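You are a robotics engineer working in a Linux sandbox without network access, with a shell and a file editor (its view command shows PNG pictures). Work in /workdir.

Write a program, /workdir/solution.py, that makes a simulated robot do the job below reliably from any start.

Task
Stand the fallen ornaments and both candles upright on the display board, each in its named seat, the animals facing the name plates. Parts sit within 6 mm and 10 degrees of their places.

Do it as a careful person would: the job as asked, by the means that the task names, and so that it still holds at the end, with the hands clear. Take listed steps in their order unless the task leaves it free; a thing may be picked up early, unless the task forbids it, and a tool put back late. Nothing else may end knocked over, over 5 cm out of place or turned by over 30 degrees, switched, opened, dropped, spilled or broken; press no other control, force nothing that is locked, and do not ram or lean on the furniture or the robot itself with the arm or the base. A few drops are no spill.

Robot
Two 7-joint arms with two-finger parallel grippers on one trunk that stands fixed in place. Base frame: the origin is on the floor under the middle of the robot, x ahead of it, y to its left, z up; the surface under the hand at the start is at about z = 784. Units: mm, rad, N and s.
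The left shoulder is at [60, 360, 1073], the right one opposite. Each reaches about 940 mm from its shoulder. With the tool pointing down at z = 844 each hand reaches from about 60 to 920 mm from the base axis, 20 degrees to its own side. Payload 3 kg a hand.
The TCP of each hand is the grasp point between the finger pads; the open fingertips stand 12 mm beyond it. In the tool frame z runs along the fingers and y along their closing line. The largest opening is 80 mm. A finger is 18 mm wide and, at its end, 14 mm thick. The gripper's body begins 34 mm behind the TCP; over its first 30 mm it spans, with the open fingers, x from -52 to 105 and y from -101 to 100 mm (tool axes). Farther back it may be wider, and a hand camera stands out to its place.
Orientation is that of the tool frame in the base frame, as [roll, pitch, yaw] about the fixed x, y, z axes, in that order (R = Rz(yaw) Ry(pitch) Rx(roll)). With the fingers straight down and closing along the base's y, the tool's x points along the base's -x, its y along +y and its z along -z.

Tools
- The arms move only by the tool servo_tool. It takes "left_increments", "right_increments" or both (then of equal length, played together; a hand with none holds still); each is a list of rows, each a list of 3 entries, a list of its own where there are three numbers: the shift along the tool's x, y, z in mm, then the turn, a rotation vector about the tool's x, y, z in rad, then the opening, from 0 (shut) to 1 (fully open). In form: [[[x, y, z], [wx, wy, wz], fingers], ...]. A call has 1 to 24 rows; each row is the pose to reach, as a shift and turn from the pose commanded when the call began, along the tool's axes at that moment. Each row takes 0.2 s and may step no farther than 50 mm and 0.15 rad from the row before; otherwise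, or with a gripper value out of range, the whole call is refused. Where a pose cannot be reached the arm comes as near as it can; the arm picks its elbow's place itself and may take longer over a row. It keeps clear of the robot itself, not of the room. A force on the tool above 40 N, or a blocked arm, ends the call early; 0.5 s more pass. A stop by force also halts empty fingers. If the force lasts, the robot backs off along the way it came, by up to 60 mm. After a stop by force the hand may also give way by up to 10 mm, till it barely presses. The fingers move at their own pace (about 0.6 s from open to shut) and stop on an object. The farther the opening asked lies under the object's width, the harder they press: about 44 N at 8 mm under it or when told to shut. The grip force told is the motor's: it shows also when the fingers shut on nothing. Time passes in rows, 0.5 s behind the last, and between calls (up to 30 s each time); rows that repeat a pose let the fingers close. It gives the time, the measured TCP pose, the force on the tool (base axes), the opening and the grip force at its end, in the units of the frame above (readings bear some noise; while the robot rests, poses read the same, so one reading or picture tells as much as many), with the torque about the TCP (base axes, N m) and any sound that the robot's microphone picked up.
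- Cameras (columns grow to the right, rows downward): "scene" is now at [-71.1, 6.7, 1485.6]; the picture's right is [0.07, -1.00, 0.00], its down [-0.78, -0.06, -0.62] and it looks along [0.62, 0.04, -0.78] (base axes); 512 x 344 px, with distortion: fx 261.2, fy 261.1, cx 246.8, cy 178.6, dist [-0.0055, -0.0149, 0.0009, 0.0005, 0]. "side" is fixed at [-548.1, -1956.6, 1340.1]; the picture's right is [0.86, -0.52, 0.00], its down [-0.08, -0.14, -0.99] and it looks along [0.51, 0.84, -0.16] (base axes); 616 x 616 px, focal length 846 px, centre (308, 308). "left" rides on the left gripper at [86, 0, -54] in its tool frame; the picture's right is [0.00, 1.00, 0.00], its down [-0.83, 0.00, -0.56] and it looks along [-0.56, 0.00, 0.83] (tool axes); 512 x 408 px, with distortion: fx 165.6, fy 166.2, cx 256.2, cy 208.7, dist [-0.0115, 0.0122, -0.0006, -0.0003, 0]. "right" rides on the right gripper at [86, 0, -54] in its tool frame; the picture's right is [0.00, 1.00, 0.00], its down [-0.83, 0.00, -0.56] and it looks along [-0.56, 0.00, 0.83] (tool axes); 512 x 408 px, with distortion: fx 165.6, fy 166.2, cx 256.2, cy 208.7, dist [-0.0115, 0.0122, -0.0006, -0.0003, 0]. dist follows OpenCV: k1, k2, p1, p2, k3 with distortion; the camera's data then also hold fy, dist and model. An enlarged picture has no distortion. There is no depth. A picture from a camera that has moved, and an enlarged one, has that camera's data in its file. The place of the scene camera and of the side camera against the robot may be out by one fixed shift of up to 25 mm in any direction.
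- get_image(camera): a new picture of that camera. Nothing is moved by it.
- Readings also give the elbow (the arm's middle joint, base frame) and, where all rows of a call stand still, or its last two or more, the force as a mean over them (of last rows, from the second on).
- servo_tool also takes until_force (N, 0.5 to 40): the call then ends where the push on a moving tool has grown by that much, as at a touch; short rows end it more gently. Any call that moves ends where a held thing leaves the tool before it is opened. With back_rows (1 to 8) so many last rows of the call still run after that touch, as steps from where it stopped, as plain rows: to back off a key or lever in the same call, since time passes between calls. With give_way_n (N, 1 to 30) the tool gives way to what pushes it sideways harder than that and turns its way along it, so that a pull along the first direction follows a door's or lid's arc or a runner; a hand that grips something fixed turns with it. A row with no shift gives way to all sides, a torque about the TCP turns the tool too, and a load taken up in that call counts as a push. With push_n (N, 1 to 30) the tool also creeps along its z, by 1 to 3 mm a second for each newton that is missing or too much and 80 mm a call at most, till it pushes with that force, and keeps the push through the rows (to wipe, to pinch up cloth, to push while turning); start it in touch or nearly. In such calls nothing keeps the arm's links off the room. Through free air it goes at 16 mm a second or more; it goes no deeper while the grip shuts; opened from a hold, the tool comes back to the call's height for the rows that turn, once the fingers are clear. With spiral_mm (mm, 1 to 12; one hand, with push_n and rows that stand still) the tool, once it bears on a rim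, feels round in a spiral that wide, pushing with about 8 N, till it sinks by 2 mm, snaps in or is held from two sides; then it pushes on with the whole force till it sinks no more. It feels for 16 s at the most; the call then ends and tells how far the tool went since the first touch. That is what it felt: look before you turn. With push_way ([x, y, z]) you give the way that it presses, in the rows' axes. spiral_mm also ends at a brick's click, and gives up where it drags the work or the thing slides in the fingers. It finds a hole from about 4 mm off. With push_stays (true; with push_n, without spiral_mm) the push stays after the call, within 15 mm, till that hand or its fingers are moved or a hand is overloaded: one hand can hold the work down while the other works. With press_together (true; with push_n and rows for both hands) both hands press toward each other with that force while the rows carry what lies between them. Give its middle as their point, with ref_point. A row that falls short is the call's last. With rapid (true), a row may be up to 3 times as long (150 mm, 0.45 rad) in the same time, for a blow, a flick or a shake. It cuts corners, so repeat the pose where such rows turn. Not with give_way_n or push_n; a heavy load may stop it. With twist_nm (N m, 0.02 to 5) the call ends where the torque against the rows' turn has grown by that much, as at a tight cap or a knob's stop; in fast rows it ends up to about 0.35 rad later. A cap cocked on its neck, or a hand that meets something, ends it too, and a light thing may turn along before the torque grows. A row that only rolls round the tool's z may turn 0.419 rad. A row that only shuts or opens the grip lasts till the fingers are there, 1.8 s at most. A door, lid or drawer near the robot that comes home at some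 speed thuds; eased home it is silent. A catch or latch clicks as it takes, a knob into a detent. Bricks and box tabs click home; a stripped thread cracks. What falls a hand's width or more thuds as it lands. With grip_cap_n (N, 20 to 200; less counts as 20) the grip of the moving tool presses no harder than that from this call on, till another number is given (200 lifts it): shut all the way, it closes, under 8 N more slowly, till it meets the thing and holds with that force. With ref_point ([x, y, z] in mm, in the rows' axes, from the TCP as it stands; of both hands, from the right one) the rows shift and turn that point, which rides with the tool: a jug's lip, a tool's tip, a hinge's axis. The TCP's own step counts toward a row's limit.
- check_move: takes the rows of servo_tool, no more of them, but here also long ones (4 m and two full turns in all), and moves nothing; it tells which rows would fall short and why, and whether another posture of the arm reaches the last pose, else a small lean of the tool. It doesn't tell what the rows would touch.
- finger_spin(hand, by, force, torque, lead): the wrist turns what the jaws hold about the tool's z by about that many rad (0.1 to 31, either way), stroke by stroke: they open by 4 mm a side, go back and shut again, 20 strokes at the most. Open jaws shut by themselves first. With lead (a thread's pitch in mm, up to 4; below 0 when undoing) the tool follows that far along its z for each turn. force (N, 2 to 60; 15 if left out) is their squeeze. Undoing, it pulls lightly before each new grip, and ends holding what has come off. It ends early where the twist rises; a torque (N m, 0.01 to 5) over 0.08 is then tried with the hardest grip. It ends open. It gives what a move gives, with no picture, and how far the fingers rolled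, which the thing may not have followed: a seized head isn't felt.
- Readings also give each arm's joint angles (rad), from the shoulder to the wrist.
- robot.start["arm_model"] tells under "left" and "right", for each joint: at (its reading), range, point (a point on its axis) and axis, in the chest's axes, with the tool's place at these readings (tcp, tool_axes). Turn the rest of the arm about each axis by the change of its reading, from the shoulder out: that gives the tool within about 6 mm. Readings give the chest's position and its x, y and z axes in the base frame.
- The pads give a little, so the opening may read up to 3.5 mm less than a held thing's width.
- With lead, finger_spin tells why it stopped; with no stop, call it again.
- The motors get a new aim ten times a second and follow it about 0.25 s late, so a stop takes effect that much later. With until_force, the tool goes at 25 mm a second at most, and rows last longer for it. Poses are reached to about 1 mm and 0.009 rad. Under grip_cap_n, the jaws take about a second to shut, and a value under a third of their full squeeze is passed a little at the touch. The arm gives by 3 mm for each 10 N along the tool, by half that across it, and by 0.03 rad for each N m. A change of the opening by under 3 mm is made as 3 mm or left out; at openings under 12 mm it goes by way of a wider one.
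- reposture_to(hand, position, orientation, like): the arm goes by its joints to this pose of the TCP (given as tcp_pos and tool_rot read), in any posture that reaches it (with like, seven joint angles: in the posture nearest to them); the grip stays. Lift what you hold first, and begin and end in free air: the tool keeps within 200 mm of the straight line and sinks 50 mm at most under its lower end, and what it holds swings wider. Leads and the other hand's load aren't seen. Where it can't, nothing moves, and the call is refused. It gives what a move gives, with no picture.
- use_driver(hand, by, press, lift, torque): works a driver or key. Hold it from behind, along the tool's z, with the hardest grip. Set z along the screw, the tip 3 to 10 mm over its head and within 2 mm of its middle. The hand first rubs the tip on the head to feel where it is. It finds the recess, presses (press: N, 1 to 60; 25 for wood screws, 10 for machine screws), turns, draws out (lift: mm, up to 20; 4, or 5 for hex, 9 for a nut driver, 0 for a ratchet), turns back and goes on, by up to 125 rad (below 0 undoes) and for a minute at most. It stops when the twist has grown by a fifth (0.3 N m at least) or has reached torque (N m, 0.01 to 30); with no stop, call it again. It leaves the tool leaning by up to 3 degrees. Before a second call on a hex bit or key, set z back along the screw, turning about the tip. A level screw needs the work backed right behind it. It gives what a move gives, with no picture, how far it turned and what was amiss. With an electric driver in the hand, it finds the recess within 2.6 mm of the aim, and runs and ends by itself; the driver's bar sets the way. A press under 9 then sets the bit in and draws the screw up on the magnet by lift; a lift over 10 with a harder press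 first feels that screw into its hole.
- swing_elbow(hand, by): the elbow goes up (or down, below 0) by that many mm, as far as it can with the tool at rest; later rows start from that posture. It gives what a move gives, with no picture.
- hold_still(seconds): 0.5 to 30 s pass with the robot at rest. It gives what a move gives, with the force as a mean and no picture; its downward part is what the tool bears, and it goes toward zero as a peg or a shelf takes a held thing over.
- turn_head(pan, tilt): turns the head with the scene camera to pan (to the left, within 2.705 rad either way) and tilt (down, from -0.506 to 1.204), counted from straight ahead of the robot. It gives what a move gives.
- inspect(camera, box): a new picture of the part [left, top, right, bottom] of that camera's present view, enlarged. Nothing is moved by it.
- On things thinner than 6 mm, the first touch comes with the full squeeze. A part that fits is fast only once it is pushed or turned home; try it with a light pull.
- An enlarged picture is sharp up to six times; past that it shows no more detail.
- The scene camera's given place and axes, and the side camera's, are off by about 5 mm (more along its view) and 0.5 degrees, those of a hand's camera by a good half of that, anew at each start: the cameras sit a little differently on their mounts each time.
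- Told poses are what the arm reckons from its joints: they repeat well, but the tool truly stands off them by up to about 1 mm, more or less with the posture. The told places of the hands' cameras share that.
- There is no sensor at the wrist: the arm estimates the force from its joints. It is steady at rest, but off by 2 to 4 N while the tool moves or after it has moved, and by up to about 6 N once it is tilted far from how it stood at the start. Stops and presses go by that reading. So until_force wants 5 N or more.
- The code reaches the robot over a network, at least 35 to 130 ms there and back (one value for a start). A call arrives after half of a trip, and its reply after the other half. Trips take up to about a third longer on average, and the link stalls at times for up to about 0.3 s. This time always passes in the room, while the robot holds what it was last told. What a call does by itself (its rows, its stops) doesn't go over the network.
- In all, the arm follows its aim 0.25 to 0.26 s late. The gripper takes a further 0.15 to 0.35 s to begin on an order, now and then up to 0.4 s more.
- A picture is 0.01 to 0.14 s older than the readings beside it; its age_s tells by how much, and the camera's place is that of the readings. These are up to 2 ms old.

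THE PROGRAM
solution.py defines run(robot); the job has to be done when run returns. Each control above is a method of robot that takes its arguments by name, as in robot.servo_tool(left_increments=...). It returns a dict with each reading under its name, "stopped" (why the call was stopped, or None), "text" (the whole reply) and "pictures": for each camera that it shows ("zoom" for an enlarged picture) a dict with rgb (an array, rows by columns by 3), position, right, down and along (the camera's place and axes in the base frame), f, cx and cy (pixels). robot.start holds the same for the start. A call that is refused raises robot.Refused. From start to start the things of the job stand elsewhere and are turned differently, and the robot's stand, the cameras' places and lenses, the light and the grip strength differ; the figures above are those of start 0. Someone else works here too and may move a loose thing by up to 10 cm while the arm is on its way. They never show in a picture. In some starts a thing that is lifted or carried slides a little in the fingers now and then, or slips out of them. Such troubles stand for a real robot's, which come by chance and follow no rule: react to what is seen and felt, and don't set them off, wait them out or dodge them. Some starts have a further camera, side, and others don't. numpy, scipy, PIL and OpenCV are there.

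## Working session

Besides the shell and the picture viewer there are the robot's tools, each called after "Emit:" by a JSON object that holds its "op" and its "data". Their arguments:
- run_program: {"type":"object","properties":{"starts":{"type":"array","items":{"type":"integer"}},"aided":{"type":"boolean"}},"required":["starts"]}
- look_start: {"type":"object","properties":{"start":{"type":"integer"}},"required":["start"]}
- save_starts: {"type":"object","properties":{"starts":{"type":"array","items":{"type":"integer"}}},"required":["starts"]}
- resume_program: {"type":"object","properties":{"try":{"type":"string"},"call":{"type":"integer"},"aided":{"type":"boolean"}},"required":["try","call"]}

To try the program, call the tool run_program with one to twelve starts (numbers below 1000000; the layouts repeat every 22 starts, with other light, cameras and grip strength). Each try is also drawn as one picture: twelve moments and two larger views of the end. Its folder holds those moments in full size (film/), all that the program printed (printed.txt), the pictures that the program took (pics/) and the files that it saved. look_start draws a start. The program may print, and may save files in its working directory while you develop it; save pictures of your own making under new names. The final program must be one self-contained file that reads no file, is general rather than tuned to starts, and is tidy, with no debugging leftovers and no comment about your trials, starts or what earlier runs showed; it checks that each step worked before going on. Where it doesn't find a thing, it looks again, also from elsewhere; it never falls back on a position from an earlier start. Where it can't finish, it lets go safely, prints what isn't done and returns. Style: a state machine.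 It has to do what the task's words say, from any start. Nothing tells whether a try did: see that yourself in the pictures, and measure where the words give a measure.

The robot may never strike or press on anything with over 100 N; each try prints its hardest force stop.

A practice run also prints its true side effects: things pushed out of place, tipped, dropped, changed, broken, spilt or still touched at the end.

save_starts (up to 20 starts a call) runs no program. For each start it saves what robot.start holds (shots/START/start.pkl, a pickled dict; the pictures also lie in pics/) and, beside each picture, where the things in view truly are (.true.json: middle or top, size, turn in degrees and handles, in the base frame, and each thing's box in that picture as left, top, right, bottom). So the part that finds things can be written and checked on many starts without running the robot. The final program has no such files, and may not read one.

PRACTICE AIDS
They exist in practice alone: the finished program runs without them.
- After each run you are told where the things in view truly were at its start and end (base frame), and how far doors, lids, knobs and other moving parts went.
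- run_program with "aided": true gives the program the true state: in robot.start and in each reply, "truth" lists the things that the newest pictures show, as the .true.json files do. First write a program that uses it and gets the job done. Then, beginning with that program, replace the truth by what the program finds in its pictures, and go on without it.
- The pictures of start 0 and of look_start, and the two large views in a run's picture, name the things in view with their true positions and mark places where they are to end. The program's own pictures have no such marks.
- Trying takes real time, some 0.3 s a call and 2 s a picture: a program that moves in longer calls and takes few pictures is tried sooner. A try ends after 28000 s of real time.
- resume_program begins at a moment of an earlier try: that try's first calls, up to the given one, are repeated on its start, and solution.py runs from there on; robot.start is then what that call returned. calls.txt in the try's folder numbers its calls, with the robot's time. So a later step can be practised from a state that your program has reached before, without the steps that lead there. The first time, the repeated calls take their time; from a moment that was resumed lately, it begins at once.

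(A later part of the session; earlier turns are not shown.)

```bash
cd /workdir && cp -r src /tmp/src_bak_029 && PYTHONPATH=tools python3 - <<'EOF'
from sub import *
# room frame
sub('src/36_room.py','''    ((*-BOARD_HALF, -BOARD_THICKNESS), (*BOARD_HALF, 0)),                     # board
''','')
sub('src/36_room.py','''BEHIND_BOARD =''','''BOARD_BOX = ((*-BOARD_HALF, -BOARD_THICKNESS), (*BOARD_HALF, 0))
BEHIND_BOARD =''')
sub('src/36_room.py','''# Places are in the board's frame: origin in the middle of its top, x away from the name plates.
''','''# Places are in the board's frame: origin in the middle of its top, x away from the name plates.
# The room's frame is the board's as it is first found.
''')
sub('src/60_cell.py','''        self.board = None

''','''        self.board = self.room = None

''')
sub('src/60_cell.py','place = apply(inverse(self.board), point)[:2]','place = apply(inverse(self.room), point)[:2]')
sub('src/60_cell.py','boxes = [(self.board, low, high) for low, high in FURNITURE] + [(np.eye(4), *ROBOT_STAND), *more]',
 'boxes = [(self.room, *box) for box in FURNITURE] + [(self.board, *BOARD_BOX), (np.eye(4), *ROBOT_STAND), *more]')
sub('src/60_cell.py','boxes.append((self.board, *BEHIND_BOARD))','boxes.append((self.room, *BEHIND_BOARD))')
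sub('src/60_cell.py','''        self.picks = self.shifts = self.setbacks = 0
''','''        self.picks = self.shifts = self.setbacks = 0
        self.failed_grips = []
''')
sub('src/64_survey.py','cell.board = spot_board(cell)','cell.board = cell.room = spot_board(cell)')
sub('src/64_survey.py','cell.board = board if score > 0.5 else cell.board','cell.board = cell.room = board if score > 0.5 else cell.board')
sub('src/64_survey.py','''    if met < 0.6:
        raise Trouble("the hands' cameras''','''    cell.room = cell.board
    if met < 0.6:
        raise Trouble("the hands' cameras''')
sub('src/64_survey.py','''    views = [scene.look(board_balls(cell.board, (y,), 100)) for y in (-220, 0, 220)]
    calibrate(cell.board, views, FIXED, (15, 15, 15, 0.009, 0.009, 0.009), cell.screens())
    measure_cast(whole, cell.board)
''','''    calibrate(cell.board, close_views(scene, cell.board), FIXED, (15, 15, 15, 0.009, 0.009, 0.009), cell.screens())
    measure_cast(whole, cell.board)


def board_stays(cell, view):
    """Checks in a wide picture of the head's that the board lies where it did. If not, it is found again."""
    screens = cell.screens() + [move_balls(hand.tool, hand.load_balls()) for hand in cell.hands.values() if hand.load]
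    board, met = calibrate(cell.board, [view], SLIDING_PLAY, FIXED, screens)
    if met < 0.5:
        board = match_board(view, cell.board, 110, range(-20, 21, 2), 3)[0]
    if not departs(board, cell.board, 3, 0.5):
        return True
    board, met = calibrate(board, close_views(view.camera, board), SLIDING_PLAY, FIXED, screens)
    if met < 0.6 or not departs(board, cell.board, 2.5, 0.4):
        return True
    for thing in cell.placed():
        if cell.on_board(thing.pose[:3, 3]):
            thing.pose = board @ inverse(cell.board) @ thing.pose
    for camera in cell.cameras.values():
        camera.anchor = None
    cell.board = board
    return False
''')
sub('src/64_survey.py','''def align_cameras(cell):''','''def close_views(camera, board):
    return [camera.look(board_balls(board, (y,), 100)) for y in (-220, 0, 220)]


def align_cameras(cell):''')
sub('src/64_survey.py','''FIXED = ''','''SLIDING_PLAY = (8, 8, 0.01, 0.00001, 0.00001, 0.02)
FIXED = ''')
# anchoring
between('src/66_search.py','def anchored(','def overview(','''def anchored(camera, view, shape, frame):
    """The view set true by the board's edges, or where they are unclear, by those last seen from about here."""
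    cell, told = camera.cell, view.told
    if cell.on_board(frame[:3, 3]):
        known = camera.anchor and not departs(camera.anchor[0], told, 90, 15)
        if known:
            view.told = camera.anchor[1] @ told
        board, met = calibrate(cell.board, [view], NEARBY_PLAY, FIXED, cell.screens() + [move_balls(frame, shape.balls)])
        if met > 0.6 and not (known and departs(board, cell.board, 1.5, 1, apply(inverse(board), frame[:3, 3]))):
            view.told = cell.board @ inverse(board) @ view.told
            camera.anchor = (told, view.told @ inverse(told)) if camera.hand else None
    return view


''')
sub('src/66_search.py','look(move_balls(cell.board, np.array(corners, float)))','look(move_balls(cell.room, np.array(corners, float)))')
sub('src/66_search.py','places = apply(cell.board, [(x, y, -BOARD_THICKNESS) for x in range(100','places = apply(cell.room, [(x, y, -BOARD_THICKNESS) for x in range(100')
sub('src/66_search.py','pose(cell.board[:3, :3], places[best].mean(0))','pose(cell.room[:3, :3], places[best].mean(0))')
sub('src/66_search.py','unit(cell.board[:3, 3] - place)','unit(cell.room[:3, 3] - place)')
sub('src/66_search.py','plan_look(hand, apply(cell.board, [(x, y, 0)]), 330)','plan_look(hand, apply(cell.room, [(x, y, 0)]), 330)')
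sub('src/66_search.py','look([(*apply(cell.board, (x, y, 0)), 220)])','look([(*apply(cell.room, (x, y, 0)), 220)])')
sub('src/66_search.py','''    view = overview(cell)
    for thing in cell.placed():''','''    view = overview(cell)
    board_stays(cell, view)
    for thing in cell.placed():''')
sub('src/66_search.py','''    if view.sees(shape.outline(thing.pose, view.eye)[0], screens).mean() > 0.45:
''','''    in_sight = view.sees(shape.outline(thing.pose, view.eye)[0], [*screens, move_balls(thing.pose, shape.foliage)]).mean()
    if in_sight > 0.45 or (shape.leafy and colour_match(shape, thing.pose, view, screens, 1) < 0.15):
''')
# plans
sub('src/70_plans.py','''    places = np.array([cell.board @ shape.resting(turn(Z, yaw) @ rotation, (x, y, -BOARD_THICKNESS)) for x, y, yaw in sites])
    costs = np.array([abs(y - wanted) / 300 + (-150 - x) / 150 for x, y, _ in sites])
''','''    places = np.array([cell.room @ shape.resting(turn(Z, yaw) @ rotation, (x, y, -BOARD_THICKNESS)) for x, y, yaw in sites])
    costs = np.array([abs(y - wanted) / 300 + (-150 - x) / 150 for x, y, _ in sites]) + edge_costs(cell, shape, places)
''')
sub('src/70_plans.py','''def plan_putting(''','''def edge_costs(cell, shape, places):
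    """What it costs to lay a thing down so near to the board or to the table's edge."""
    from_edge = apply(inverse(cell.room) @ places, shape.spheres[:, :3])[..., :2] - FURNITURE[0][0][:2]
    from_board = np.abs(apply(inverse(cell.board) @ places, shape.spheres[:, :3])[..., :2]) - BOARD_HALF
    return crowding(from_edge.min((1, 2)), 25, 50) + crowding(from_board.max(2).min(1), 6, 12)


def plan_putting(''')
sub('src/70_plans.py','''    ways, feet = approaches(places @ grasp.tool), apply(inverse(cell.board) @ places, shape.spheres[:, :3])
    costs += crowding(room(places), 5, 100) +''','''    ways = approaches(places @ grasp.tool)
    costs += edge_costs(cell, shape, places) + crowding(room(places), 5, 100) +''')
sub('src/70_plans.py','''    costs += crowding((feet[..., :2] - FURNITURE[0][0][:2]).min((1, 2)), 25, 50)
    costs += crowding((np.abs(feet[..., :2]) - BOARD_HALF).max(2).min(1), 6, 12)
''','')
sub('src/70_plans.py','min(thing.shape.lowest(thing.pose), cell.ground(thing.centre) + 3)))','min(thing.shape.lowest(thing.pose) + 1.5, cell.ground(thing.centre) + 3)))')
sub('src/70_plans.py','''    for opening in set(openings):''','''    for failed in thing.failed_grips:
        relative = inverse(failed) @ ways[:, -1]
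        costs += 3 * ((np.abs(np.einsum("nii->ni", relative)).min(1) > 0.93) & (np.linalg.norm(relative[:, :3, 3], axis=1) < 8))
    for opening in set(openings):''')
# skills
sub('src/80_skills.py','''    close_in(hand, thing, goal)
    grip(hand, thing, grasp, place)
''','''    thing.failed_grips.append(goal)
    close_in(hand, thing, goal)
    grip(hand, thing, grasp, place)
    thing.failed_grips.pop()
''')
between('src/80_skills.py','''    watcher = post_watch(hand, reach.goal)''','''        height = lower(''','''    watcher = post_watch(hand, reach.goal)
    if not board_stays(cell, overview(cell)):
        return None
    for attempt, aside in enumerate(RIM_SEARCH):
        for height in (HOVER, 16, 13)[bool(attempt):]:
            if hand.line(shifted(place @ hand.grasp.tool, Z * height), 6, PULL_N):
                raise Trouble(f"the {thing.name} met something on its way down")
            believed = hand.load_pose
            measure_load(hand, watcher)
            goal = place @ hand.grasp.tool
            if departs(goal, reach.goal, 15, 15) or clearance(cell.obstacles(hand), descents(goal[None]), hand.grasp.opening)[0] < 0:
                return None
            if height < HOVER and not departs(believed, hand.load_pose, 1.2, 2):
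                break
''')
sub('src/80_skills.py','Returns None, still holding it, if it has moved in the fingers too far for this plan.\n    """\n    hand, thing, place','Returns None, still holding it, if it or the board has moved too far for this plan.\n    """\n    hand, thing, place')
sub('dev/offline.py',"cc.board=d['board']","cc.board=cc.room=d['board']")
sub('dev/offline.py',"c.board=d['board']; c.freshener","c.board=c.room=d['board']; c.freshener")
sub('dev/resume.py',"c.board,c.freshener=d['board'],r['freshener']","c.board,c.freshener=r['board'],r['freshener']; c.room=d.get('room',d['board'])")
sub('dev/record.py',"dict(views=REC,board=c.board,","dict(views=REC,board=c.room,")
EOF
grep -n "cell.board\|self.board" src/*.py | cut -c1-170; cat /tmp/play.py; cat dev/fake.py; tools/run.sh /tmp/potfit.py
```

```text
src/40_hand.py:204:            low = self.load and self.load.shape.lowest(self.load_pose) < self.cell.board[2, 3] + 4
src/60_cell.py:32:        self.board = self.room = None
src/60_cell.py:48:        return (np.abs(apply(inverse(self.board), points)[..., :2]) < BOARD_HALF).all(-1)
src/60_cell.py:51:        return self.on_board(points) & (points[:, 2] < self.board[2, 3] + 1)
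src/60_cell.py:59:        return self.board[2, 3] - (2 if self.on_board(point) else BOARD_THICKNESS - 2)
src/60_cell.py:75:        boxes = [(self.room, *box) for box in FURNITURE] + [(self.board, *BOARD_BOX), (np.eye(4), *ROBOT_STAND), *more]
src/64_survey.py:46:        tools = np.vstack([viewpoints(hand, apply(cell.board, (x, side, 0)), attitudes, (230, 270, 320)) for x in (-10, -70)])
src/64_survey.py:52:            views.append(cell.cameras[hand.name].look(board_balls(cell.board, (side - 130, side + 130), 100)))
src/64_survey.py:54:                board, score = match_board(views[0], cell.board, 60, range(-4, 5), 3)
src/64_survey.py:55:                cell.board = cell.room = board if score > 0.5 else cell.board
src/64_survey.py:56:                measure_cast(views[0], cell.board)
src/64_survey.py:67:    cell.board = cell.room = spot_board(cell)
src/64_survey.py:73:    cell.board, met = calibrate(cell.board, views, BOARD_PLAY, (4, 4, 4, 0.007, 0.007, 0.007), cell.screens())
src/64_survey.py:74:    cell.room = cell.board
src/64_survey.py:77:    whole = scene.look(board_balls(cell.board, (-300, 300), 130))
src/64_survey.py:78:    seen, _ = match_board(whole, cell.board, 70, range(-3, 4), 3)
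src/64_survey.py:79:    scene.error = inverse(scene.mount) @ shifted(scene.frame, (cell.board - seen)[:3, 3])
src/64_survey.py:80:    calibrate(cell.board, close_views(scene, cell.board), FIXED, (15, 15, 15, 0.009, 0.009, 0.009), cell.screens())
src/64_survey.py:81:    measure_cast(whole, cell.board)
src/64_survey.py:87:    board, met = calibrate(cell.board, [view], SLIDING_PLAY, FIXED, screens)
src/64_survey.py:89:        board = match_board(view, cell.board, 110, range(-20, 21, 2), 3)[0]
src/64_survey.py:90:    if not departs(board, cell.board, 3, 0.5):
src/64_survey.py:93:    if met < 0.6 or not departs(board, cell.board, 2.5, 0.4):
src/64_survey.py:97:            thing.pose = board @ inverse(cell.board) @ thing.pose
src/64_survey.py:100:    cell.board = board
src/66_search.py:21:        board, met = calibrate(cell.board, [view], NEARBY_PLAY, FIXED, cell.screens() + [move_balls(frame, shape.balls)])
src/66_search.py:22:        if met > 0.6 and not (known and departs(board, cell.board, 1.5, 1, apply(inverse(board), frame[:3, 3]))):
src/66_search.py:23:            view.told = cell.board @ inverse(board) @ view.told
src/66_search.py:56:    height = cell.board[2, 3] + (80 if shape.leafy else 5)
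src/66_search.py:137:    frames += [fit_resting(shape, nearest(seat.poses(cell.board), thing.pose), views[:1], screens)
src/66_search.py:138:               for seat in cell.free_seats(thing) if difference(seat.poses(cell.board)[0], thing.pose)[0] < 40]
src/70_plans.py:51:    seats, places = zip(*[(seat, place) for seat in cell.free_seats(thing) for place in seat.poses(cell.board)])
src/70_plans.py:62:    from_board = np.abs(apply(inverse(cell.board) @ places, shape.spheres[:, :3])[..., :2]) - BOARD_HALF
src/70_plans.py:85:    places, halfway = (np.array([shifted(frame, cell.board[:3, :3] @ shift * part) for shift in shifts]) for part in (1, 0.5))
src/80_skills.py:144:    off = inverse(nearest(seat.poses(cell.board), frame)) @ frame
src/80_skills.py:153:        if difference(seat.poses(cell.board)[0], thing.pose)[0] < 12 and sits_in(
src/90_job.py:143:        for hand in sorted(self.cell.hands.values(), key=lambda hand: hand.load is not None) if self.cell.board is not None else ():
BASE=None
FRESH={0: [295.0, 262.0], 1: [358.0, 244.0], 2: [332.0, 271.0], 3: [325.0, 271.0], 4: [303.0, 298.0], 5: [366.0, 312.0], 6: [324.0, 255.0], 7: [350.0, 326.0], 8: [371.0, 313.0], 9: [309.0, 250.0], 10: [327.0, 318.0], 11: [311.0, 321.0], 12: [354.0, 245.0], 13: [375.0, 291.0], 14: [339.0, 314.0], 15: [359.0, 255.0], 16: [347.0, 238.0], 17: [309.0, 303.0], 18: [313.0, 235.0], 19: [320.0, 315.0], 20: [370.0, 256.0], 21: [354.0, 322.0]}
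def layout(n):
    global BASE
    if BASE is None:
        d=load_rec('016_start13'); BASE=d['views'][-1]['things'],json.load(open('/workdir/shots/13/pics/000_scene.true.json'))['things']
    c=Cell(FakeRobot(n)); T={}
    for f in glob.glob(f'/workdir/shots/{n}/pics/*.true.json'):
        for t in json.load(open(f))['things']: T[t['name'],t.get('tilt',0)<10]=t
    by=T['display board',True]['centre'][1]; c.board=pose(None,(518,by,801))
    for t,(name,p) in zip(c.things,BASE[0]):
        key={'spray':'room spray bottle','candle':'gold candle','flowers':'artificial flower pot'}.get(name,'toy '+name); up=p[2,2]>.7
        a=[x for x in BASE[1] if x['name']==key and (x['tilt']<10)==up][0]; b=T[key,up]
        t.pose=pose(turn(Z,b['yaw']-a['yaw']),b['centre'])@pose(None,-np.array(a['centre']))@p
    F=T.get(('air freshener',True)); c.freshener=c.board@pose(None,(*(np.array(FRESH[n])+(4,3)),-17))
    for h in c.hands.values(): c.robot.set(h.name,h.arm.outline(h.home[None])[0][0],h.home)
    c.readings.update(c.robot.r); return c,F is not None
def say(r):
    return f"{r.hand.name[0]} {r.purpose} c{r.cost:.1f} at{apply(r.grasp.tool,(0,0,12)).round()} dir{r.grasp.tool[:3,2].round(1)} lean{r.grasp.lean:.0f}/{math.degrees(math.acos(min(1,-r.goal[2,2]))):.0f} w{r.grasp.width:.0f}"
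def play(n):
    c,F=layout(n); print('start',n,'freshener',F); j=Job(c.robot); j.cell=c
    for k in range(20):
        t0=time.time()
        for t,p in j.agenda():
            r=plan_pick(c,t,p)
            if r: break
            print('   --',t.name,p)
        else: break
        o=plan_onward(r.hand,t,r.grasp,r.purpose,r.place); s=say(r); t.picks+=1
        if r.purpose=='shift': t.shifts+=1; s+=f' {(o.place-t.pose)[:3,3]}'
        if r.purpose=='pass':
            g=o.takes.grasp; s+=f" -> at{apply(g.tool,(0,0,12)).round()} dir{g.tool[:3,2].round(1)} gap{passing_gap(r.grasp,g,inverse(r.grasp.tool)@g.tool):.0f} pc{partners(t.shape,r.grasp)[0][0]:.1f} c{o.cost:.1f}"; o=plan_seating(r.hand.other,t,g)
        print('  ',t.name,' '.join(s.split()),f'on{o.cost:.1f} {time.time()-t0:.1f}s'); t.pose,t.seat=o.place,o.seat
    print('undone',[t.name for t in c.things if not t.seat])
for n in map(int,sys.argv[1:]): play(n); sys.stdout.flush()
import pickle,sys
class FakeRefused(Exception): pass
class FakeRobot:
    Refused=FakeRefused
    def __init__(s,n):
        s.start=pickle.load(open(f'/workdir/shots/{n}/start.pkl','rb'))
        import json; s.start['truth']=json.load(open(f'/workdir/shots/{n}/pics/000_scene.true.json'))['things']
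        s.r={k:v for k,v in s.start.items() if k not in('pictures','truth','arm_model')}; s.r['stopped']=None
        ch=pose(np.array(s.start['chest axes']).T,s.start['chest position']); s.arm={h:Arm(s.start['arm_model'][h],ch) for h in HANDS}; s.trace=[]
    def T(s,h): return pose(Rotation.from_euler('xyz',s.r[h+'_tool_rot']).as_matrix(),s.r[h+'_tcp_pos'])
    def set(s,h,T,q):
        s.r[h+'_tcp_pos']=T[:3,3].tolist(); s.r[h+'_tool_rot']=Rotation.from_matrix(T[:3,:3]).as_euler('xyz').tolist(); s.r[h+'_joint angles']=list(q)
    def reposture_to(s,hand,position,orientation,like):
        s.r['time_s']+=1+np.abs(np.array(like)-s.r[hand+'_joint angles']).max()/.6; s.trace.append((hand,np.round(position)))
        s.set(hand,pose(Rotation.from_euler('xyz',orientation).as_matrix(),position),like); return dict(s.r)
    def servo_tool(s,left_increments=None,right_increments=None,**kw):
        for h,rows in (('left',left_increments),('right',right_increments)):
            if rows:
                T=s.T(h)@twist(np.r_[rows[-1][0],rows[-1][1]]); q=s.arm[h].follow(np.array(s.r[h+'_joint angles']),T[None]); s.r['time_s']+=.5+.2*len(rows)
                if q is not None: s.set(h,T,q[0])
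                s.r[h+'_width']=80*rows[-1][2]
        return dict(s.r)
    def get_image(s,**k): return dict(s.r)
    inspect=get_image
start0 159 [ 0. -0.  0.] [-0. -0.  0.] [0.79 0.59]  tilt 81.7 84 mid err [ 4. -3.  4.]
start0 161 [ 0.  0. -0.] [ 0. -0. -0.] [0.79 0.56]  tilt 83.7 84 mid err [ 3. -2.  1.]
start0 163 [-0.  0. -0.] [ 0. -0. -0.] [0.82 0.61]  tilt 83.5 83 mid err [ 1. -1.  1.]
start0 171 [-0. -0.  0.] [0. 0. 0.] [0.66 0.49]  tilt 59.0 60 mid err [ 2. -2.  2.]
start0 173 [1.2 0.6 0.9] [ 0.2 -1.6 -0.4] [0.48 0.81] [ 3.5 -0.2 46.3 -0.6 -0.3  0.7] tilt 0.6 1 mid err [-0.  1. -1.]
start0 175 [1.5 0.7 1.3] [ 0.3 -1.9 -0.7] [0.53 0.82] [ 0.6  0.2 15.1 -0.1  2.4 -0.3] tilt 2.4 4 mid err [ 1.  1. -1.]
start0 177 [1.1 0.2 1.5] [ 0.4 -2.  -1. ] [0.62 0.8 ] [ 0.2  0.9  3.5  0.6  2.7 -0.1] tilt 2.8 4 mid err [ 0.  1. -0.]
start0 179 [1.2 0.4 1.6] [ 0.3 -1.7 -1.3] [0.57 0.83] [ 2.3  1.6 14.8  2.2  0.3  1.1] tilt 2.3 3 mid err [ 0.  1. -1.]
start0 181 [0.3 0.  1.6] [ 0.3 -1.7 -1.3] [0.38 0.76] [ 2.7  1.5  3.4  2.  -0.5  1.4] tilt 2.0 3 mid err [-0.  1.  0.]
start1 197 [0. 0. 0.] [ 0. -0.  0.] [0.63 0.41]  tilt 11.1 9 mid err [ 0. -3.  3.]
start1 199 [1.1 1.  0.6] [ 0.6 -3.4 -0.3] [0.52 0.81] [ 4.8 -0.5 46.3 -0.5 -1.5 -0. ] tilt 1.6 0 mid err [-0.  2.  0.]
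start1 201 [1.4 1.7 0.8] [ 0.9 -3.7 -0.5] [0.5 0.8] [ 2.3 -0.3 14.9 -0.7 -0.3  0.4] tilt 0.7 1 mid err [-0.  1. -1.]
start1 203 [1.2 1.  0.8] [ 0.8 -3.7 -0.8] [0.51 0.77] [-1.   1.5  5.2  1.2  4.7  0.6] tilt 4.8 7 mid err [-2.  1.  0.]
start1 210 [0.7 0.5 0.8] [ 0.6 -3.7 -0.8] [0.55 0.82] [-4.  -1.1 47.6 -1.1  4.2 -0.2] tilt 4.3 6 mid err [-0.  1.  1.]
start1 212 [-0.  0.  0.] [0. 0. 0.] [0.52 0.66]  tilt 1.8 11 mid err [8. 8. 8.]
start1 214 [0. 0. 0.] [ 0. -0.  0.] [0.46 0.63]  tilt 6.2 7 mid err [-12.  -1.  -2.]
start1 216 [1.3 1.3 1. ] [ 0.6 -3.7 -0.8] [0.52 0.75] [ 1.1  0.6 44.8 -0.2  3.2  0. ] tilt 3.1 5 mid err [-0.  2.  0.]
start1 218 [2.  2.  1.1] [ 0.4 -4.  -1. ] [0.55 0.81] [ 3.3 -1.5 13.8 -0.5  2.   0. ] tilt 2.0 4 mid err [-0.  1. -1.]
start1 220 [1.6 1.1 1.2] [ 0.4 -4.  -1. ] [0.43 0.76] [3.1 0.9 4.2 1.4 0.7 1.1] tilt 1.5 3 mid err [-2.  1.  0.]
start13 179 [ 0. -0.  0.] [ 0. -0. -0.] [0.67 0.51]  tilt 82.4 81 mid err [-1. -0. -4.]
start13 181 [0. 0. 0.] [ 0.  0. -0.] [0.7  0.51]  tilt 80.6 79 mid err [-0. -1. -4.]
start13 183 [-0.  0.  0.] [ 0.  0. -0.] [0.62 0.58]  tilt 83.5 84 mid err [ 0.  1. -0.]
start13 191 [-0. -0. -0.] [ 0. -0.  0.] [0.73 0.49]  tilt 59.7 60 mid err [ 2.  1. -2.]
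start13 193 [ 0.9 -0.9  0.7] [ 1.2 -0.8  0.2] [0.32 0.64] [-5.  -0.5 44.  -1.1  2.7  1. ] tilt 2.9 6 mid err [ -9. -14.  -4.]
start13 195 [ 1.1 -0.7  1. ] [ 0.8 -1.  -0.1] [0.46 0.76] [ 1.9 -0.  18.4  0.3 -1.3 -0.7] tilt 1.3 6 mid err [-16.   6. -12.]
start13 197 [ 0.7 -1.2  1. ] [ 0.4 -0.9 -0.3] [0.48 0.78] [ 0.9  0.1  2.6 -0.6 -1.1  1.2] tilt 1.2 0 mid err [ 0. -1.  2.]
start8 153 [-0. -0.  0.] [ 0. -0. -0.] [0.56 0.44]  tilt 11.5 7 mid err [-4. -7.  3.]
```

```bash
cd /workdir && cat /tmp/pv.py; grep -n "flowers" runs/026_start13/log.txt | cut -c1-200 | tail -42 | head -30
```

```text
sh=SHAPES['flowers']; ims=[]
for a in sys.argv[1:]:
    run,i=a.split(':'); i=int(i); d=load_rec(run); V=d['views']
    c=cell_at(d,i); vs=[d['view'](i),d['view'](i+1)]; h=V[i+1]['cam']; tool=V[i]['hands'][h][0]; bel=V[i]['hands'][h][4]; scr=c.screens()
    p,n,k=board_edges(c.board,vs[1].eye); s=vs[1].sees(p,scr+[move_balls(bel,sh.balls)]); print(s.sum(),calibrate(c.board,[vs[1]],NEARBY_PLAY,FIXED,scr+[move_balls(bel,sh.balls)])[1])
    f=fit(sh,bel,vs,HELD_PLAY,scr,NEAR_SEARCH,backed(tool,-PAD_MIDDLE))
    for v in vs:
        im=v.rgb[:,:,::-1].copy(); im=(255*(im/255.)**.55).astype(np.uint8)
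        q,nn,m=visible_outline(sh,f,v,scr); u=v.pixels(q); lo,hi=np.maximum(u.min(0)-25,0).astype(int),np.minimum(u.max(0)+35,v.size).astype(int)
        kk=min(700/(hi-lo)[0],500/(hi-lo)[1]); im=cv2.resize(im[lo[1]:hi[1],lo[0]:hi[0]],None,fx=kk,fy=kk,interpolation=cv2.INTER_CUBIC)
        for pts,col in ((q[::2],(255,0,255)),(p[s] if v is vs[1] else p[:0],(0,255,255))):
          for w in ((v.pixels(pts)-lo+.5)*kk-.5): cv2.circle(im,tuple(np.clip(w*8,-9999,9999).astype(int)),8,col,-1,cv2.LINE_AA,3)
        ims.append(np.pad(im,((0,501-im.shape[0]),(0,701-im.shape[1]),(0,0))))
cv2.imwrite('/workdir/viz/m.png',np.vstack([np.hstack(ims[i:i+2]) for i in range(0,len(ims),2)]))
350:route flowers call 626 view 193 t 1048 real 1111
351:   plan flowers right place cost 2.5 [ 530. -401.  858.  180.  -80.   90.] None
352:place flowers call 626 view 193 t 1048 real 1112
355:   load flowers [193, 194] [0.43 0.79] moved [ 3.5 -3.4 -2.5 -4.4 -7.7 -2.4] err[  31.2  -62.8 -127.2] tilt 8/6 yaw -94/176.0 w 68.6 1.3s
358:   load flowers [195, 196] [0.64 0.87] moved [ 5.7  2.3 -3.1  0.6  1.3  5.7] err[  27.1  -45.4 -129.2] tilt 6/6 yaw -90/-179.0 w 68.6 0.3s
363:   load flowers [197, 198] [0.48 0.78] moved [ 3.4  1.7  0.5  3.2 -4.5  2.1] err[  41.6  -48.9 -121.5] tilt 5/0 yaw -87/-180.0 w 68.6 1.3s
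365:verify flowers call 647 view 201 t 1075 real 1144
366:   locate flowers [199, 200] [0.83 0.52] moved [7.05 9.58] err[  45.9  -43.5 -120.1] tilt 0/0 yaw -95/-180.0
368:survey flowers call 647 view 201 t 1075 real 1144
369:   panda SEAT; rhino SEAT; lion SEAT; spray SEAT; candle SEAT; candle SEAT; tiger SEAT; flowers [ 717. -390.  818.]
373:recover flowers call 657 view 206 t 1093 real 1161
374:survey flowers call 657 view 206 t 1093 real 1161
375:   panda SEAT; rhino SEAT; lion SEAT; spray SEAT; candle SEAT; candle SEAT; tiger SEAT; flowers [ 590. -394.  818.]
378:   locate flowers [210, 209] [0.47 0.38] moved [2.25 2.62] err[ -81.6  -43.1 -107.5] tilt 85/69 yaw 18/-168.0
379:   plan flowers right lay cost 15.8 [ 599. -398.  839.  176.   25.  166.] at [-19.   0.  54.] lean 110 w 69
380:pick flowers call 664 view 211 t 1101 real 1173
382:   TROUBLE the flowers is not where it was
383:recover flowers call 668 view 214 t 1106 real 1178
384:survey flowers call 668 view 214 t 1106 real 1178
385:   panda SEAT; rhino SEAT; lion SEAT; spray SEAT; candle SEAT; candle SEAT; tiger SEAT; flowers [ 589. -393.  818.]
388:   locate flowers [218, 217] [0.48 0.34] moved [2.75 3.11] err[ -81.9  -44.1 -107.3] tilt 81/69 yaw 22/-168.0
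389:   plan flowers right lay cost 16.1 [ 597. -399.  839.  173.   28.  165.] at [-19.   0.  54.] lean 110 w 69
390:pick flowers call 675 view 219 t 1116 real 1193
392:   locate flowers [219, 218, 217] [0.42 0.54 0.42] moved [7.42 7.27] err[ -74.8  -45.3 -105.7] tilt 75/69 yaw 5/-168.0
394:   TROUBLE the right hand met something on its way to the flowers
395:recover flowers call 678 view 220 t 1123 real 1198
396:survey flowers call 678 view 220 t 1123 real 1198
397:   panda SEAT; rhino SEAT; lion SEAT; spray SEAT; candle SEAT; candle SEAT; tiger SEAT; flowers [ 594. -396.  820.]
400:   locate flowers [223, 222] [0.58 0.37] moved [12.72 12.92] err[ -76.6  -31.5 -108. ] tilt 79/69 yaw 44/-175.0
401:   plan flowers right lay cost 16.0 [ 619. -395.  841.  159.   40.  158.] at [-19.   0.  64.] lean 120 w 72
```

```bash
cd /workdir && cat > /tmp/pf3.py <<'EOF'
sh=SHAPES['flowers']; M=np.array([-47.6,-41.7,162.6])
d=load_rec('026_start13'); V=d['views']
for i in (193,195):
    c=cell_at(d,i); vs=[d['view'](i),d['view'](i+1)]; h=V[i+1]['cam']; tool=V[i]['hands'][h][0]; bel=V[i]['hands'][h][4]
    for v in vs:
        v.camera.cell=c; v.told=camera_frame(v.rec['picture']); anchored(v.camera,v,sh,bel)
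    tr=[t for t in V[i+1]['truth'] if 'flower' in t['name']][0]; scr=c.screens(); pads=backed(tool,-3); off=np.array([518,round((c.board[1,3]-5)/10)*10+5,801])-c.board[:3,3]
    def rep(n,f): print(i,n,np.array([agreement(sh,f,v,scr) for v in vs]),six(inverse(pads)@f@inverse(bel)@pads).round(1),'tilt',round(math.acos(f[2,2])/DEG,1),tr['tilt'],'mid err',(apply(f,M)+off-tr['centre']).round(0))
    rep('bel',bel); rep('old',V[i]['fitted'][1])
    for n,g in (('bel',bel),('old',V[i]['fitted'][1]),('+8',pads@pose(turn(Y,8))@inverse(pads)@bel),('-8',pads@pose(turn(Y,-8))@inverse(pads)@bel)):
        for r in (NEAR_SEARCH,WIDE_SEARCH): rep(n+str(r[0]),fit(sh,g,vs,HELD_PLAY,scr,r,pads))
EOF
tools/run.sh /tmp/pf3.py; sed -n 335,366p runs/026_start13/log.txt | cut -c1-200; tools/run.sh /tmp/pv.py 026_start13:193 026_start13:195 && echo ok
```

```text
193 bel [0.38 0.53] [-0. -0.  0.  0.  0.  0.] tilt 0.1 6 mid err [-10. -11.  -6.]
193 old [0.48 0.57] [ 3.1 -3.1 -2.5 -4.4 -7.7 -2.4] tilt 8.3 6 mid err [-14.   3. -15.]
193 bel6 [0.32 0.64] [-0.5  0.7  2.6  1.4  2.6  1. ] tilt 2.9 6 mid err [ -9. -14.  -4.]
193 bel12 [0.19 0.27] [ 7.   2.7 -1.5 -0.7  4.3 -1.2] tilt 4.6 6 mid err [ -9. -18.   4.]
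193 old6 [0.49 0.64] [ 3.5 -3.5 -2.  -5.9 -9.8 -1.7] tilt 10.1 6 mid err [-12.   8. -17.]
193 old12 [0.23 0.65] [ 9.8 -1.1 -4.8 -4.3 -9.3  1.3] tilt 9.2 6 mid err [-6.  5. -8.]
193 +86 [0.24 0.  ] [-2.3  1.3  4.2 -3.  11.4 -2.1] tilt 11.7 6 mid err [-11. -26.  -0.]
193 +812 [0.34 0.  ] [ 3.7 -2.5 -8.2 -5.6  2.3 -0.9] tilt 3.0 6 mid err [-10. -18.   0.]
193 -86 [0.32 0.59] [-0.6  0.6  0.5 -3.5 -9.4  2.2] tilt 9.5 6 mid err [ -3.   8. -18.]
193 -812 [0.28 0.71] [10.2  1.3 -4.9 -2.8 -7.2  4. ] tilt 7.9 6 mid err [ 1.  1. -2.]
195 bel [0.44 0.63] [ 0. -0.  0.  0.  0.  0.] tilt 0.4 6 mid err [-16.   5. -13.]
195 old [0.37 0.65] [ 5.7  2.3 -3.1  0.6  1.3  5.7] tilt 6.1 6 mid err [-2.  0. -2.]
195 bel6 [0.34 0.72] [ 2.3 -0.1 -1.7 -0.4 -0.6  1.6] tilt 2.0 6 mid err [-12.   5. -10.]
195 bel12 [0.38 0.69] [ 2.8 -0.5 -2.  -0.6 -0.6  1.2] tilt 1.7 6 mid err [-13.   5. -10.]
195 old6 [0.47 0.79] [ 7.7  3.  -3.5  0.9  0.5  5.3] tilt 5.5 6 mid err [-3.  1. -2.]
195 old12 [0.3  0.79] [ 9.5  3.9 -4.1  1.7  0.8  6.5] tilt 6.8 6 mid err [-0. -0.  1.]
195 +86 [0.26 0.28] [ 1.   0.4  0.3 -0.9 11.6 -2.5] tilt 11.4 6 mid err [-17. -16.  -3.]
195 +812 [0.39 0.68] [ 1.8 -3.7 -3.8 -2.3  1.9 -3.4] tilt 3.6 6 mid err [-22.  -1. -11.]
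195 -86 [0.46 0.76] [ 2.1 -0.6 -1.  -0.9 -0.9 -0.4] tilt 1.3 6 mid err [-16.   6. -12.]
195 -812 [0.39 0.77] [ 4.  -0.3 -2.  -0.5 -0.5  1. ] tilt 1.5 6 mid err [-13.   5.  -9.]
pick flowers call 596 view 190 t 988 real 1047
   locate flowers [190, 189, 188] [0.91 0.6  0.57] moved [2.07 1.57] err[112.8  55.2 -61.3] tilt 82/84 yaw -138/135.0
   grip off [-0.9  0.4 -0.8  0.1  0.2  0.2] force [-1.4, -0.4, 1.1]
   grip 70.5 72.4 24.0 [-0.9, 0.7, 2.6]
lift flowers call 601 view 191 t 999 real 1055
route flowers call 602 view 191 t 1002 real 1058
   plan flowers left pass_on cost 8.0 [369.  11. 964.  72.  24.  21.] at [19. -0. 64.] lean 80 w 72
pass_on flowers call 602 view 191 t 1002 real 1060
   load flowers [191, 192] [0.59 0.27] moved [ 1.3  2.6  1.7 -1.2  8.5 -5.5] err[109.3  87.4 -28.6] tilt 55/60 yaw -28/-120.0 w 70.1 0.1s
   grip off [ 0.1  0.5  0.2  0.2 -0.2  0.1] force [-2.4, -5.0, 1.1]
   grip 69.2 71.7 24.0 [-2.7, -7.3, 1.2]
      stop 622 reposture_to left stopped (left hand): the arm was blocked; the commanded pose is now th [444.9 172.6 923.1] [ 0.  -0.2  0.5]
   TROUBLE stopped (left hand): the arm was blocked; the commanded pose is now the measured one
recover flowers call 622 view 193 t 1039 real 1101
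lift flowers call 626 view 193 t 1048 real 1111
route flowers call 626 view 193 t 1048 real 1111
   plan flowers right place cost 2.5 [ 530. -401.  858.  180.  -80.   90.] None
place flowers call 626 view 193 t 1048 real 1112
   watch (np.float64(7.6), array([160., 297.,  71.])) 0.4s
   board [194] [ 1.32  0.7  -0.2   0.    0.   -0.49] 0.62
   load flowers [193, 194] [0.43 0.79] moved [ 3.5 -3.4 -2.5 -4.4 -7.7 -2.4] err[  31.2  -62.8 -127.2] tilt 8/6 yaw -94/176.0 w 68.6 1.3s
   board [195] [-0.54  0.85 -0.39  0.   -0.    0.04] 0.64
   board [196] [ 0. -0.  0.  0.  0. -0.] 0.0
   load flowers [195, 196] [0.64 0.87] moved [ 5.7  2.3 -3.1  0.6  1.3  5.7] err[  27.1  -45.4 -129.2] tilt 6/6 yaw -90/-179.0 w 68.6 0.3s
      stop 640 servo_tool right stopped in row 8 (right hand): the force on the tool changed by as muc [ 530.1 -395.4  847.4] [-4.7  0.3 -0.2]
      stop 641 servo_tool right stopped in row 3 (right hand): the force on the tool changed by as muc [ 530.1 -395.4  847.4] [-4.1 -0.3  0.3]
   lower -1.0 [-0.9 -0.1  0.8 -0.1  0.3  0.2] [-4.1, -0.3, 0.3]
   board [198] [ 0. -0.  0.  0.  0. -0.] 0.0
   load flowers [197, 198] [0.48 0.78] moved [ 3.4  1.7  0.5  3.2 -4.5  2.1] err[  41.6  -48.9 -121.5] tilt 5/0 yaw -87/-180.0 w 68.6 1.3s
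   sits True [ 2.7 -1.4  1.7 -2.4 -4.3  3. ] err[  41.6  -48.9 -121.5] tilt 5/0 yaw -87/-180.0
verify flowers call 647 view 201 t 1075 real 1144
   locate flowers [199, 200] [0.83 0.52] moved [7.05 9.58] err[  45.9  -43.5 -120.1] tilt 0/0 yaw -95/-180.0
28 0.6428571428571429
20 1.0
ok
```

View /workdir/viz/m.png

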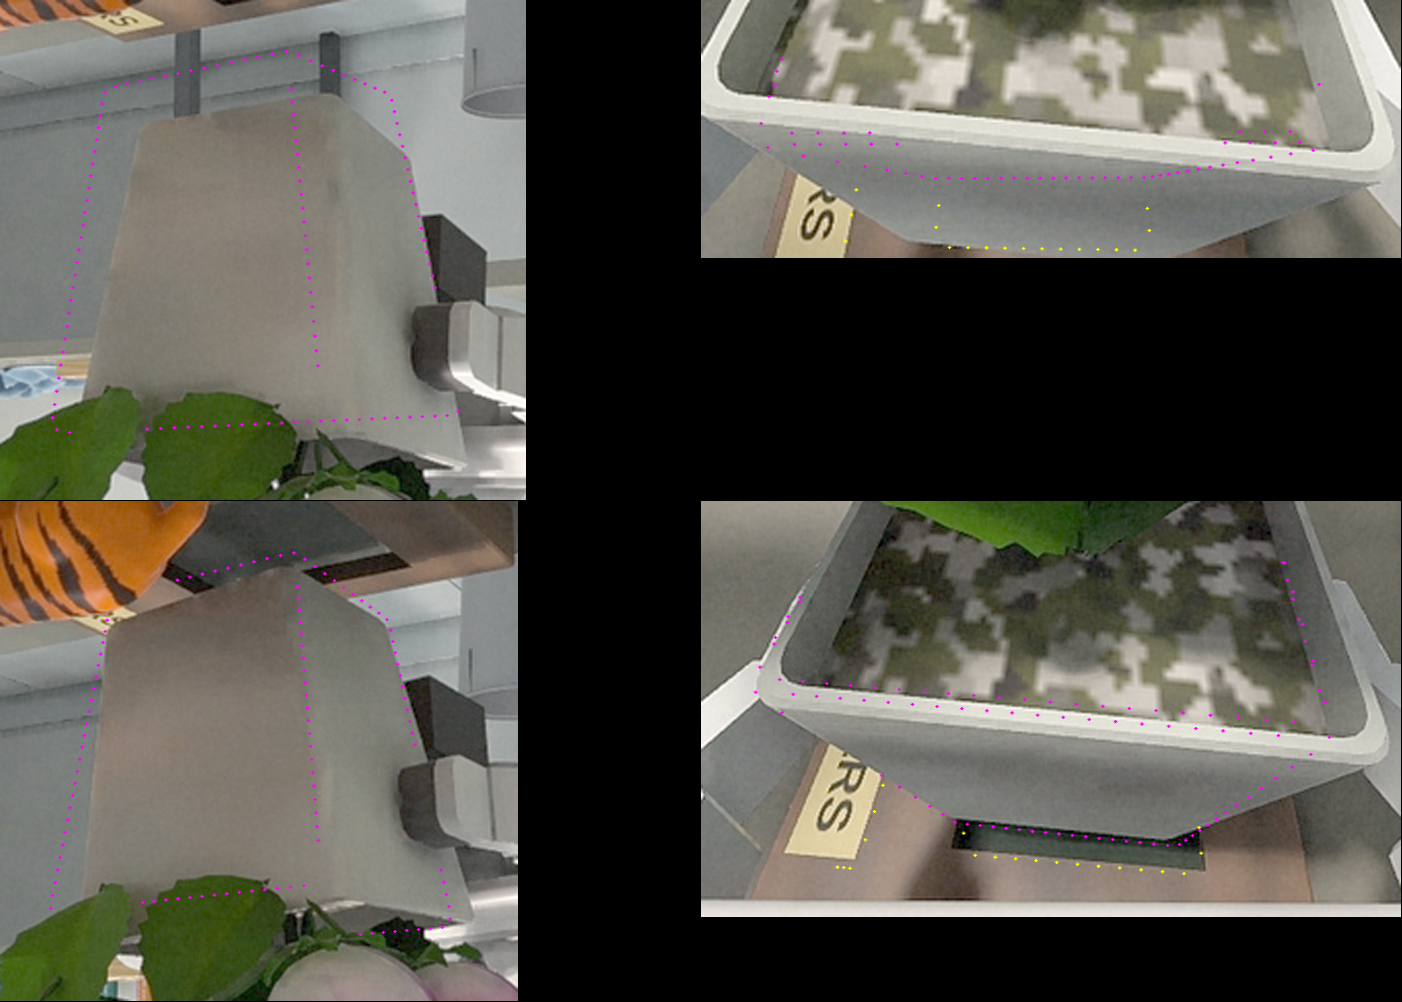

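```bash
cd /workdir && cat > /tmp/pf3.py <<'EOF'
sh=SHAPES['flowers']; M=np.array([-47.6,-41.7,162.6]); rng=np.random.default_rng(0)
for run,ii in (('026_start13',(191,193,195)),('026_start1',(199,212,214,216)),('026_start0',(171,173)),('026_start8',(153,))):
  d=load_rec(run); V=d['views']
  for i in ii:
    c=cell_at(d,i); vs=[d['view'](i),d['view'](i+1)]; h=V[i+1]['cam']; tool=V[i]['hands'][h][0]; bel=V[i]['hands'][h][4]
    for v in vs:
        v.camera.cell=c; v.told=camera_frame(v.rec['picture']); anchored(v.camera,v,sh,bel)
    tr=[t for t in V[i+1]['truth'] if 'flower' in t['name']][0]; scr=c.screens(); pads=backed(tool,-3); off=np.array([518,round((c.board[1,3]-5)/10)*10+5,801])-c.board[:3,3]
    def rep(n,f): print(run[4:],i,n,np.array([agreement(sh,f,v,scr) for v in vs]),six(inverse(pads)@f@inverse(bel)@pads).round(1),'tilt',round(math.acos(f[2,2])/DEG,1),tr['tilt'],'mid err',(apply(f,M)+off-tr['centre']).round(0))
    F=[]; t=time.time()
    for k in range(40):
        g=pads@twist(rng.normal(0,1,6)*(6,1,5,.04,.12,.05))@inverse(pads)@bel
        f=fit(sh,g,vs,HELD_PLAY,scr,(8,6,4,3,2,1.5,1.2),pads); F.append((np.mean([agreement(sh,f,v,scr) for v in vs]),f))
    F.sort(key=lambda a:-a[0]); print(time.time()-t)
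    for s,f in F[:4]: rep(round(s,2),f)
EOF
tools/run.sh /tmp/pf3.py
```

```text
2.2271642684936523
start13 191 0.62 [0.73 0.51] [-1.6 -0.4  0.9 -1.   4.8 -0.6] tilt 59.1 60 mid err [ 2. -1. -0.]
start13 191 0.58 [0.68 0.48] [-2.   0.3  1.5 -0.1  5.  -1.7] tilt 58.6 60 mid err [ 2. -0.  2.]
start13 191 0.54 [0.75 0.34] [-2.6 -0.1 -0.6 -0.3  2.3 -0.6] tilt 59.4 60 mid err [-3.  4. -1.]
start13 191 0.54 [0.65 0.43] [-2.4 -0.4 -0.6  0.8  2.7 -1.6] tilt 59.2 60 mid err [-3.  4. -0.]
2.2756459712982178
start13 193 0.59 [0.47 0.7 ] [ -9.4  -0.9   2.3  -4.3 -13.2   2.2] tilt 13.2 6 mid err [ -4.  14. -33.]
start13 193 0.53 [0.35 0.71] [ 9.7 -0.2 -4.7 -3.7 -7.3  2.5] tilt 7.4 6 mid err [-3.  1. -4.]
start13 193 0.52 [0.34 0.7 ] [10.6  1.7 -5.1 -2.3 -7.1  4.3] tilt 8.0 6 mid err [ 1.  0. -1.]
start13 193 0.52 [0.44 0.6 ] [-6.1 -0.6 -2.2 -3.5 -9.5  8.6] tilt 12.3 6 mid err [  7.   5. -20.]
2.358088731765747
start13 195 0.66 [0.54 0.78] [-0.8 -3.2  0.4 -1.6 -1.3 -1.2] tilt 2.0 6 mid err [-20.   8. -16.]
start13 195 0.63 [0.53 0.74] [  1.    0.7   5.5  -2.8  11.  -10.2] tilt 14.5 6 mid err [-30.  -9. -10.]
start13 195 0.63 [0.46 0.79] [ 7.3  2.8 -3.7  0.9  0.5  5.6] tilt 5.8 6 mid err [-2.  1. -2.]
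start13 195 0.6 [0.43 0.78] [ 0.5  1.6  5.7 -2.1 11.3 -8.7] tilt 13.7 6 mid err [-27. -10.  -9.]
2.208970069885254
start1 199 0.7 [0.62 0.78] [-0.1  0.8 -2.3  0.5 -1.7  1.3] tilt 2.2 0 mid err [ 1.  2. -1.]
start1 199 0.67 [0.54 0.8 ] [ 1.3  0.2 -2.7  0.2 -1.8  0.8] tilt 2.0 0 mid err [ 0.  2. -0.]
start1 199 0.67 [0.53 0.8 ] [ 1.1  0.2 -2.9  0.1 -1.5  0.7] tilt 1.7 0 mid err [-0.  2.  0.]
start1 199 0.67 [0.52 0.81] [ 1.2  0.  -2.9  0.  -1.5  0.5] tilt 1.6 0 mid err [-0.  2. -0.]
2.1106789112091064
start1 212 0.61 [0.55 0.67] [ 2.  -3.  -3.5 -6.  -1.   6.9] tilt 6.4 11 mid err [13.  7. 11.]
start1 212 0.58 [0.52 0.63] [-0.1  1.5  2.2 -2.1  9.6  6.5] tilt 11.6 11 mid err [ 18. -10.  17.]
start1 212 0.57 [0.55 0.6 ] [ 3.9 -1.4 -6.6 -0.9  1.2  3.2] tilt 3.2 11 mid err [ 6. -5. 12.]
start1 212 0.57 [0.56 0.59] [ 1.3  5.3 -2.5 -5.5  2.2  1. ] tilt 2.9 11 mid err [11.  1. 10.]
2.204000234603882
start1 214 0.61 [0.56 0.66] [-1.3 -1.2 -1.9 -6.   5.1 -0.7] tilt 5.4 7 mid err [-3.  2.  2.]
start1 214 0.6 [0.6 0.6] [-3.1 -1.3 -1.5 -6.3  5.  -1.2] tilt 5.3 7 mid err [-4.  2. -0.]
start1 214 0.59 [0.59 0.59] [-3.2 -1.4 -1.5 -6.1  5.1 -0.8] tilt 5.4 7 mid err [-4.  2.  0.]
start1 214 0.59 [0.56 0.62] [-3.7 -1.   0.8 -8.4  3.9  4.4] tilt 5.7 7 mid err [ 6. 14.  1.]
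2.2960429191589355
start1 216 0.67 [0.52 0.83] [-1.9  0.1 -4.7 -0.   3.2  0.5] tilt 3.2 5 mid err [0. 2. 0.]
start1 216 0.67 [0.51 0.83] [-1.7  0.1 -4.8 -0.1  3.3  0.9] tilt 3.3 5 mid err [1. 2. 1.]
start1 216 0.67 [0.51 0.82] [-1.8  0.1 -4.8 -0.1  3.3  0.8] tilt 3.3 5 mid err [1. 2. 1.]
start1 216 0.66 [0.51 0.81] [-1.6  0.1 -4.6 -0.   3.2  0.5] tilt 3.2 5 mid err [0. 2. 0.]
2.106407403945923
start0 171 0.59 [0.69 0.49] [-0.4 -0.3  2.4 -1.9  3.7 -0.9] tilt 58.3 60 mid err [ 3. -3.  3.]
start0 171 0.58 [0.68 0.48] [-0.3  0.   2.4 -1.2  3.9 -1.3] tilt 58.3 60 mid err [ 3. -3.  4.]
start0 171 0.58 [0.67 0.49] [-0.3 -0.1  2.  -1.1  3.9 -1.1] tilt 58.5 60 mid err [ 3. -2.  3.]
start0 171 0.58 [0.67 0.48] [ 0.1  0.3  1.  -2.9  3.5 -1.3] tilt 57.5 60 mid err [ 3. -1.  4.]
2.3251914978027344
start0 173 0.65 [0.49 0.81] [ 0.5  0.6 -3.2  0.6 -0.3  0.3] tilt 0.5 1 mid err [-0.  1. -1.]
start0 173 0.65 [0.54 0.76] [-0.2  0.8 -3.1  0.7 -0.3  0.7] tilt 0.8 1 mid err [ 1.  1. -2.]
start0 173 0.65 [0.49 0.81] [ 0.8  0.6 -3.5  0.7 -0.3  0.6] tilt 0.8 1 mid err [ 0.  1. -1.]
start0 173 0.65 [0.49 0.81] [ 0.6  0.6 -3.3  0.7 -0.3  0.4] tilt 0.6 1 mid err [-0.  1. -1.]
2.1586179733276367
start8 153 0.68 [0.77 0.58] [ -1.8  -0.1   3.4   0.1 -13.3  -0.3] tilt 6.6 7 mid err [-1.  1.  2.]
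start8 153 0.66 [0.71 0.6 ] [ -1.2   0.1   3.5   0.4 -15.    0.5] tilt 5.0 7 mid err [-3.  4.  1.]
start8 153 0.66 [0.71 0.6 ] [ -1.5  -0.    3.5   0.4 -13.9   0.9] tilt 6.2 7 mid err [-3.  2.  1.]
start8 153 0.63 [0.67 0.59] [ -1.6  -0.1   3.6   0.3 -13.2   1.1] tilt 6.9 7 mid err [-4.  1.  1.]
```

```bash
cd /workdir && cat > /tmp/pf4.py <<'EOF'
sh=SHAPES['flowers']; M=np.array([-47.6,-41.7,162.6]); rng=np.random.default_rng(0)
CASES=[]
for run in ('026_start0','026_start1','026_start13','026_start8'):
    d=load_rec(run); V=d['views']
    idx=[i for i,r in enumerate(V) if r.get('fitted',(0,))[0]=='flowers']
    for i in idx[::2][:10]:
        c=cell_at(d,i); vs=[d['view'](i),d['view'](i+1)]; h=V[i+1]['cam']; tool=V[i]['hands'][h][0]; bel=V[i]['hands'][h][4]
        if run=='026_start8' and c.on_board(bel[:3,3]): continue
        for v in vs:
            v.camera.cell=c; v.told=camera_frame(v.rec['picture']); anchored(v.camera,v,sh,bel)
        tr=[t for t in V[i+1]['truth'] if 'flower' in t['name']][0]; off=np.array([518,round((c.board[1,3]-5)/10)*10+5,801])-c.board[:3,3]
        CASES.append((run[4:]+':'+str(i),c,vs,bel,backed(tool,-3),c.screens(),tr,off))
RUN,FULL=[0],[0.15]
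def edges(self, points, normals, reach, mixes):
        pixel = np.linalg.norm(points - self.eye, axis=1).mean() / self.focal
        step = max(0.2, pixel / 2)
        count = math.ceil(reach / step) + 4
        offsets = np.arange(-count, count + 1) * step
        rays = points[:, None] + normals[:, None] * offsets[:, None]
        along=unit(np.cross(normals,points-self.eye))[:,None]
        tones=np.mean([self.sample(self.tones,rays+along*k) for k in (np.linspace(-RUN[0],RUN[0],7) if RUN[0] else (0,))],0)
        slopes = ndimage.gaussian_filter1d(tones, 2, axis=1, order=1) * 5
        strength = np.where(mixes.any(1)[:, None], np.maximum(np.einsum("nsk,nk->ns", slopes, mixes), 0),
                            np.linalg.norm(slopes * (1, 2.5, 2), axis=2))
        best = (strength * np.exp(-0.5 * (offsets / reach) ** 2))[:, 4:-4].argmax(1) + 4
        before, peak, after = (strength[np.arange(len(points)), best + k] for k in (-1, 0, 1))
        found = offsets[best] + step * np.clip(0.5 * (before - after) / np.minimum(before - 2 * peak + after, -1e-9), -1, 1)
        usable = self.inside(rays[:, [0, -1]]).all(1) & (np.abs(found) < reach)
        return found, np.minimum(peak / FULL[0], 1) * usable
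View.edges=edges
def err(case,f): return apply(f,M)+case[7]-case[6]['centre']
if __name__=='__main__' and len(sys.argv)>1:
  RUN[0],FULL[0]=float(sys.argv[1]),float(sys.argv[2]); E=[]
  for case in CASES:
    n,c,vs,bel,pads,scr,tr,off=case; F=[]
    for k in range(16):
        g=pads@twist(rng.normal(0,1,6)*(6,1,5,.04,.12,.05)*(k>0))@inverse(pads)@bel
        f=fit(sh,g,vs,HELD_PLAY,scr,(8,6,4,3,2,1.5,1.2),pads); a=np.array([agreement(sh,f,v,scr) for v in vs]); F.append((a.mean(),a,f))
    F.sort(key=lambda a:-a[0]); e=np.array([np.linalg.norm(err(case,f)) for _,_,f in F]); E.append(e[0])
    print(n,F[0][1],err(case,F[0][2]).round(0),'good',(e<6).sum(),'best bad',round(max([s for (s,_,_),x in zip(F,e) if x>10]+[0]),2))
  print(np.median(E),np.sum(np.array(E)>6))
EOF
(tools/run.sh /tmp/pf4.py 0 0.15 > /tmp/o1 &  tools/run.sh /tmp/pf4.py 8 0.08 > /tmp/o2; wait); paste /tmp/o1 /tmp/o2 | column -t -s$'\t'
```

```text
bash: column: command not found
```

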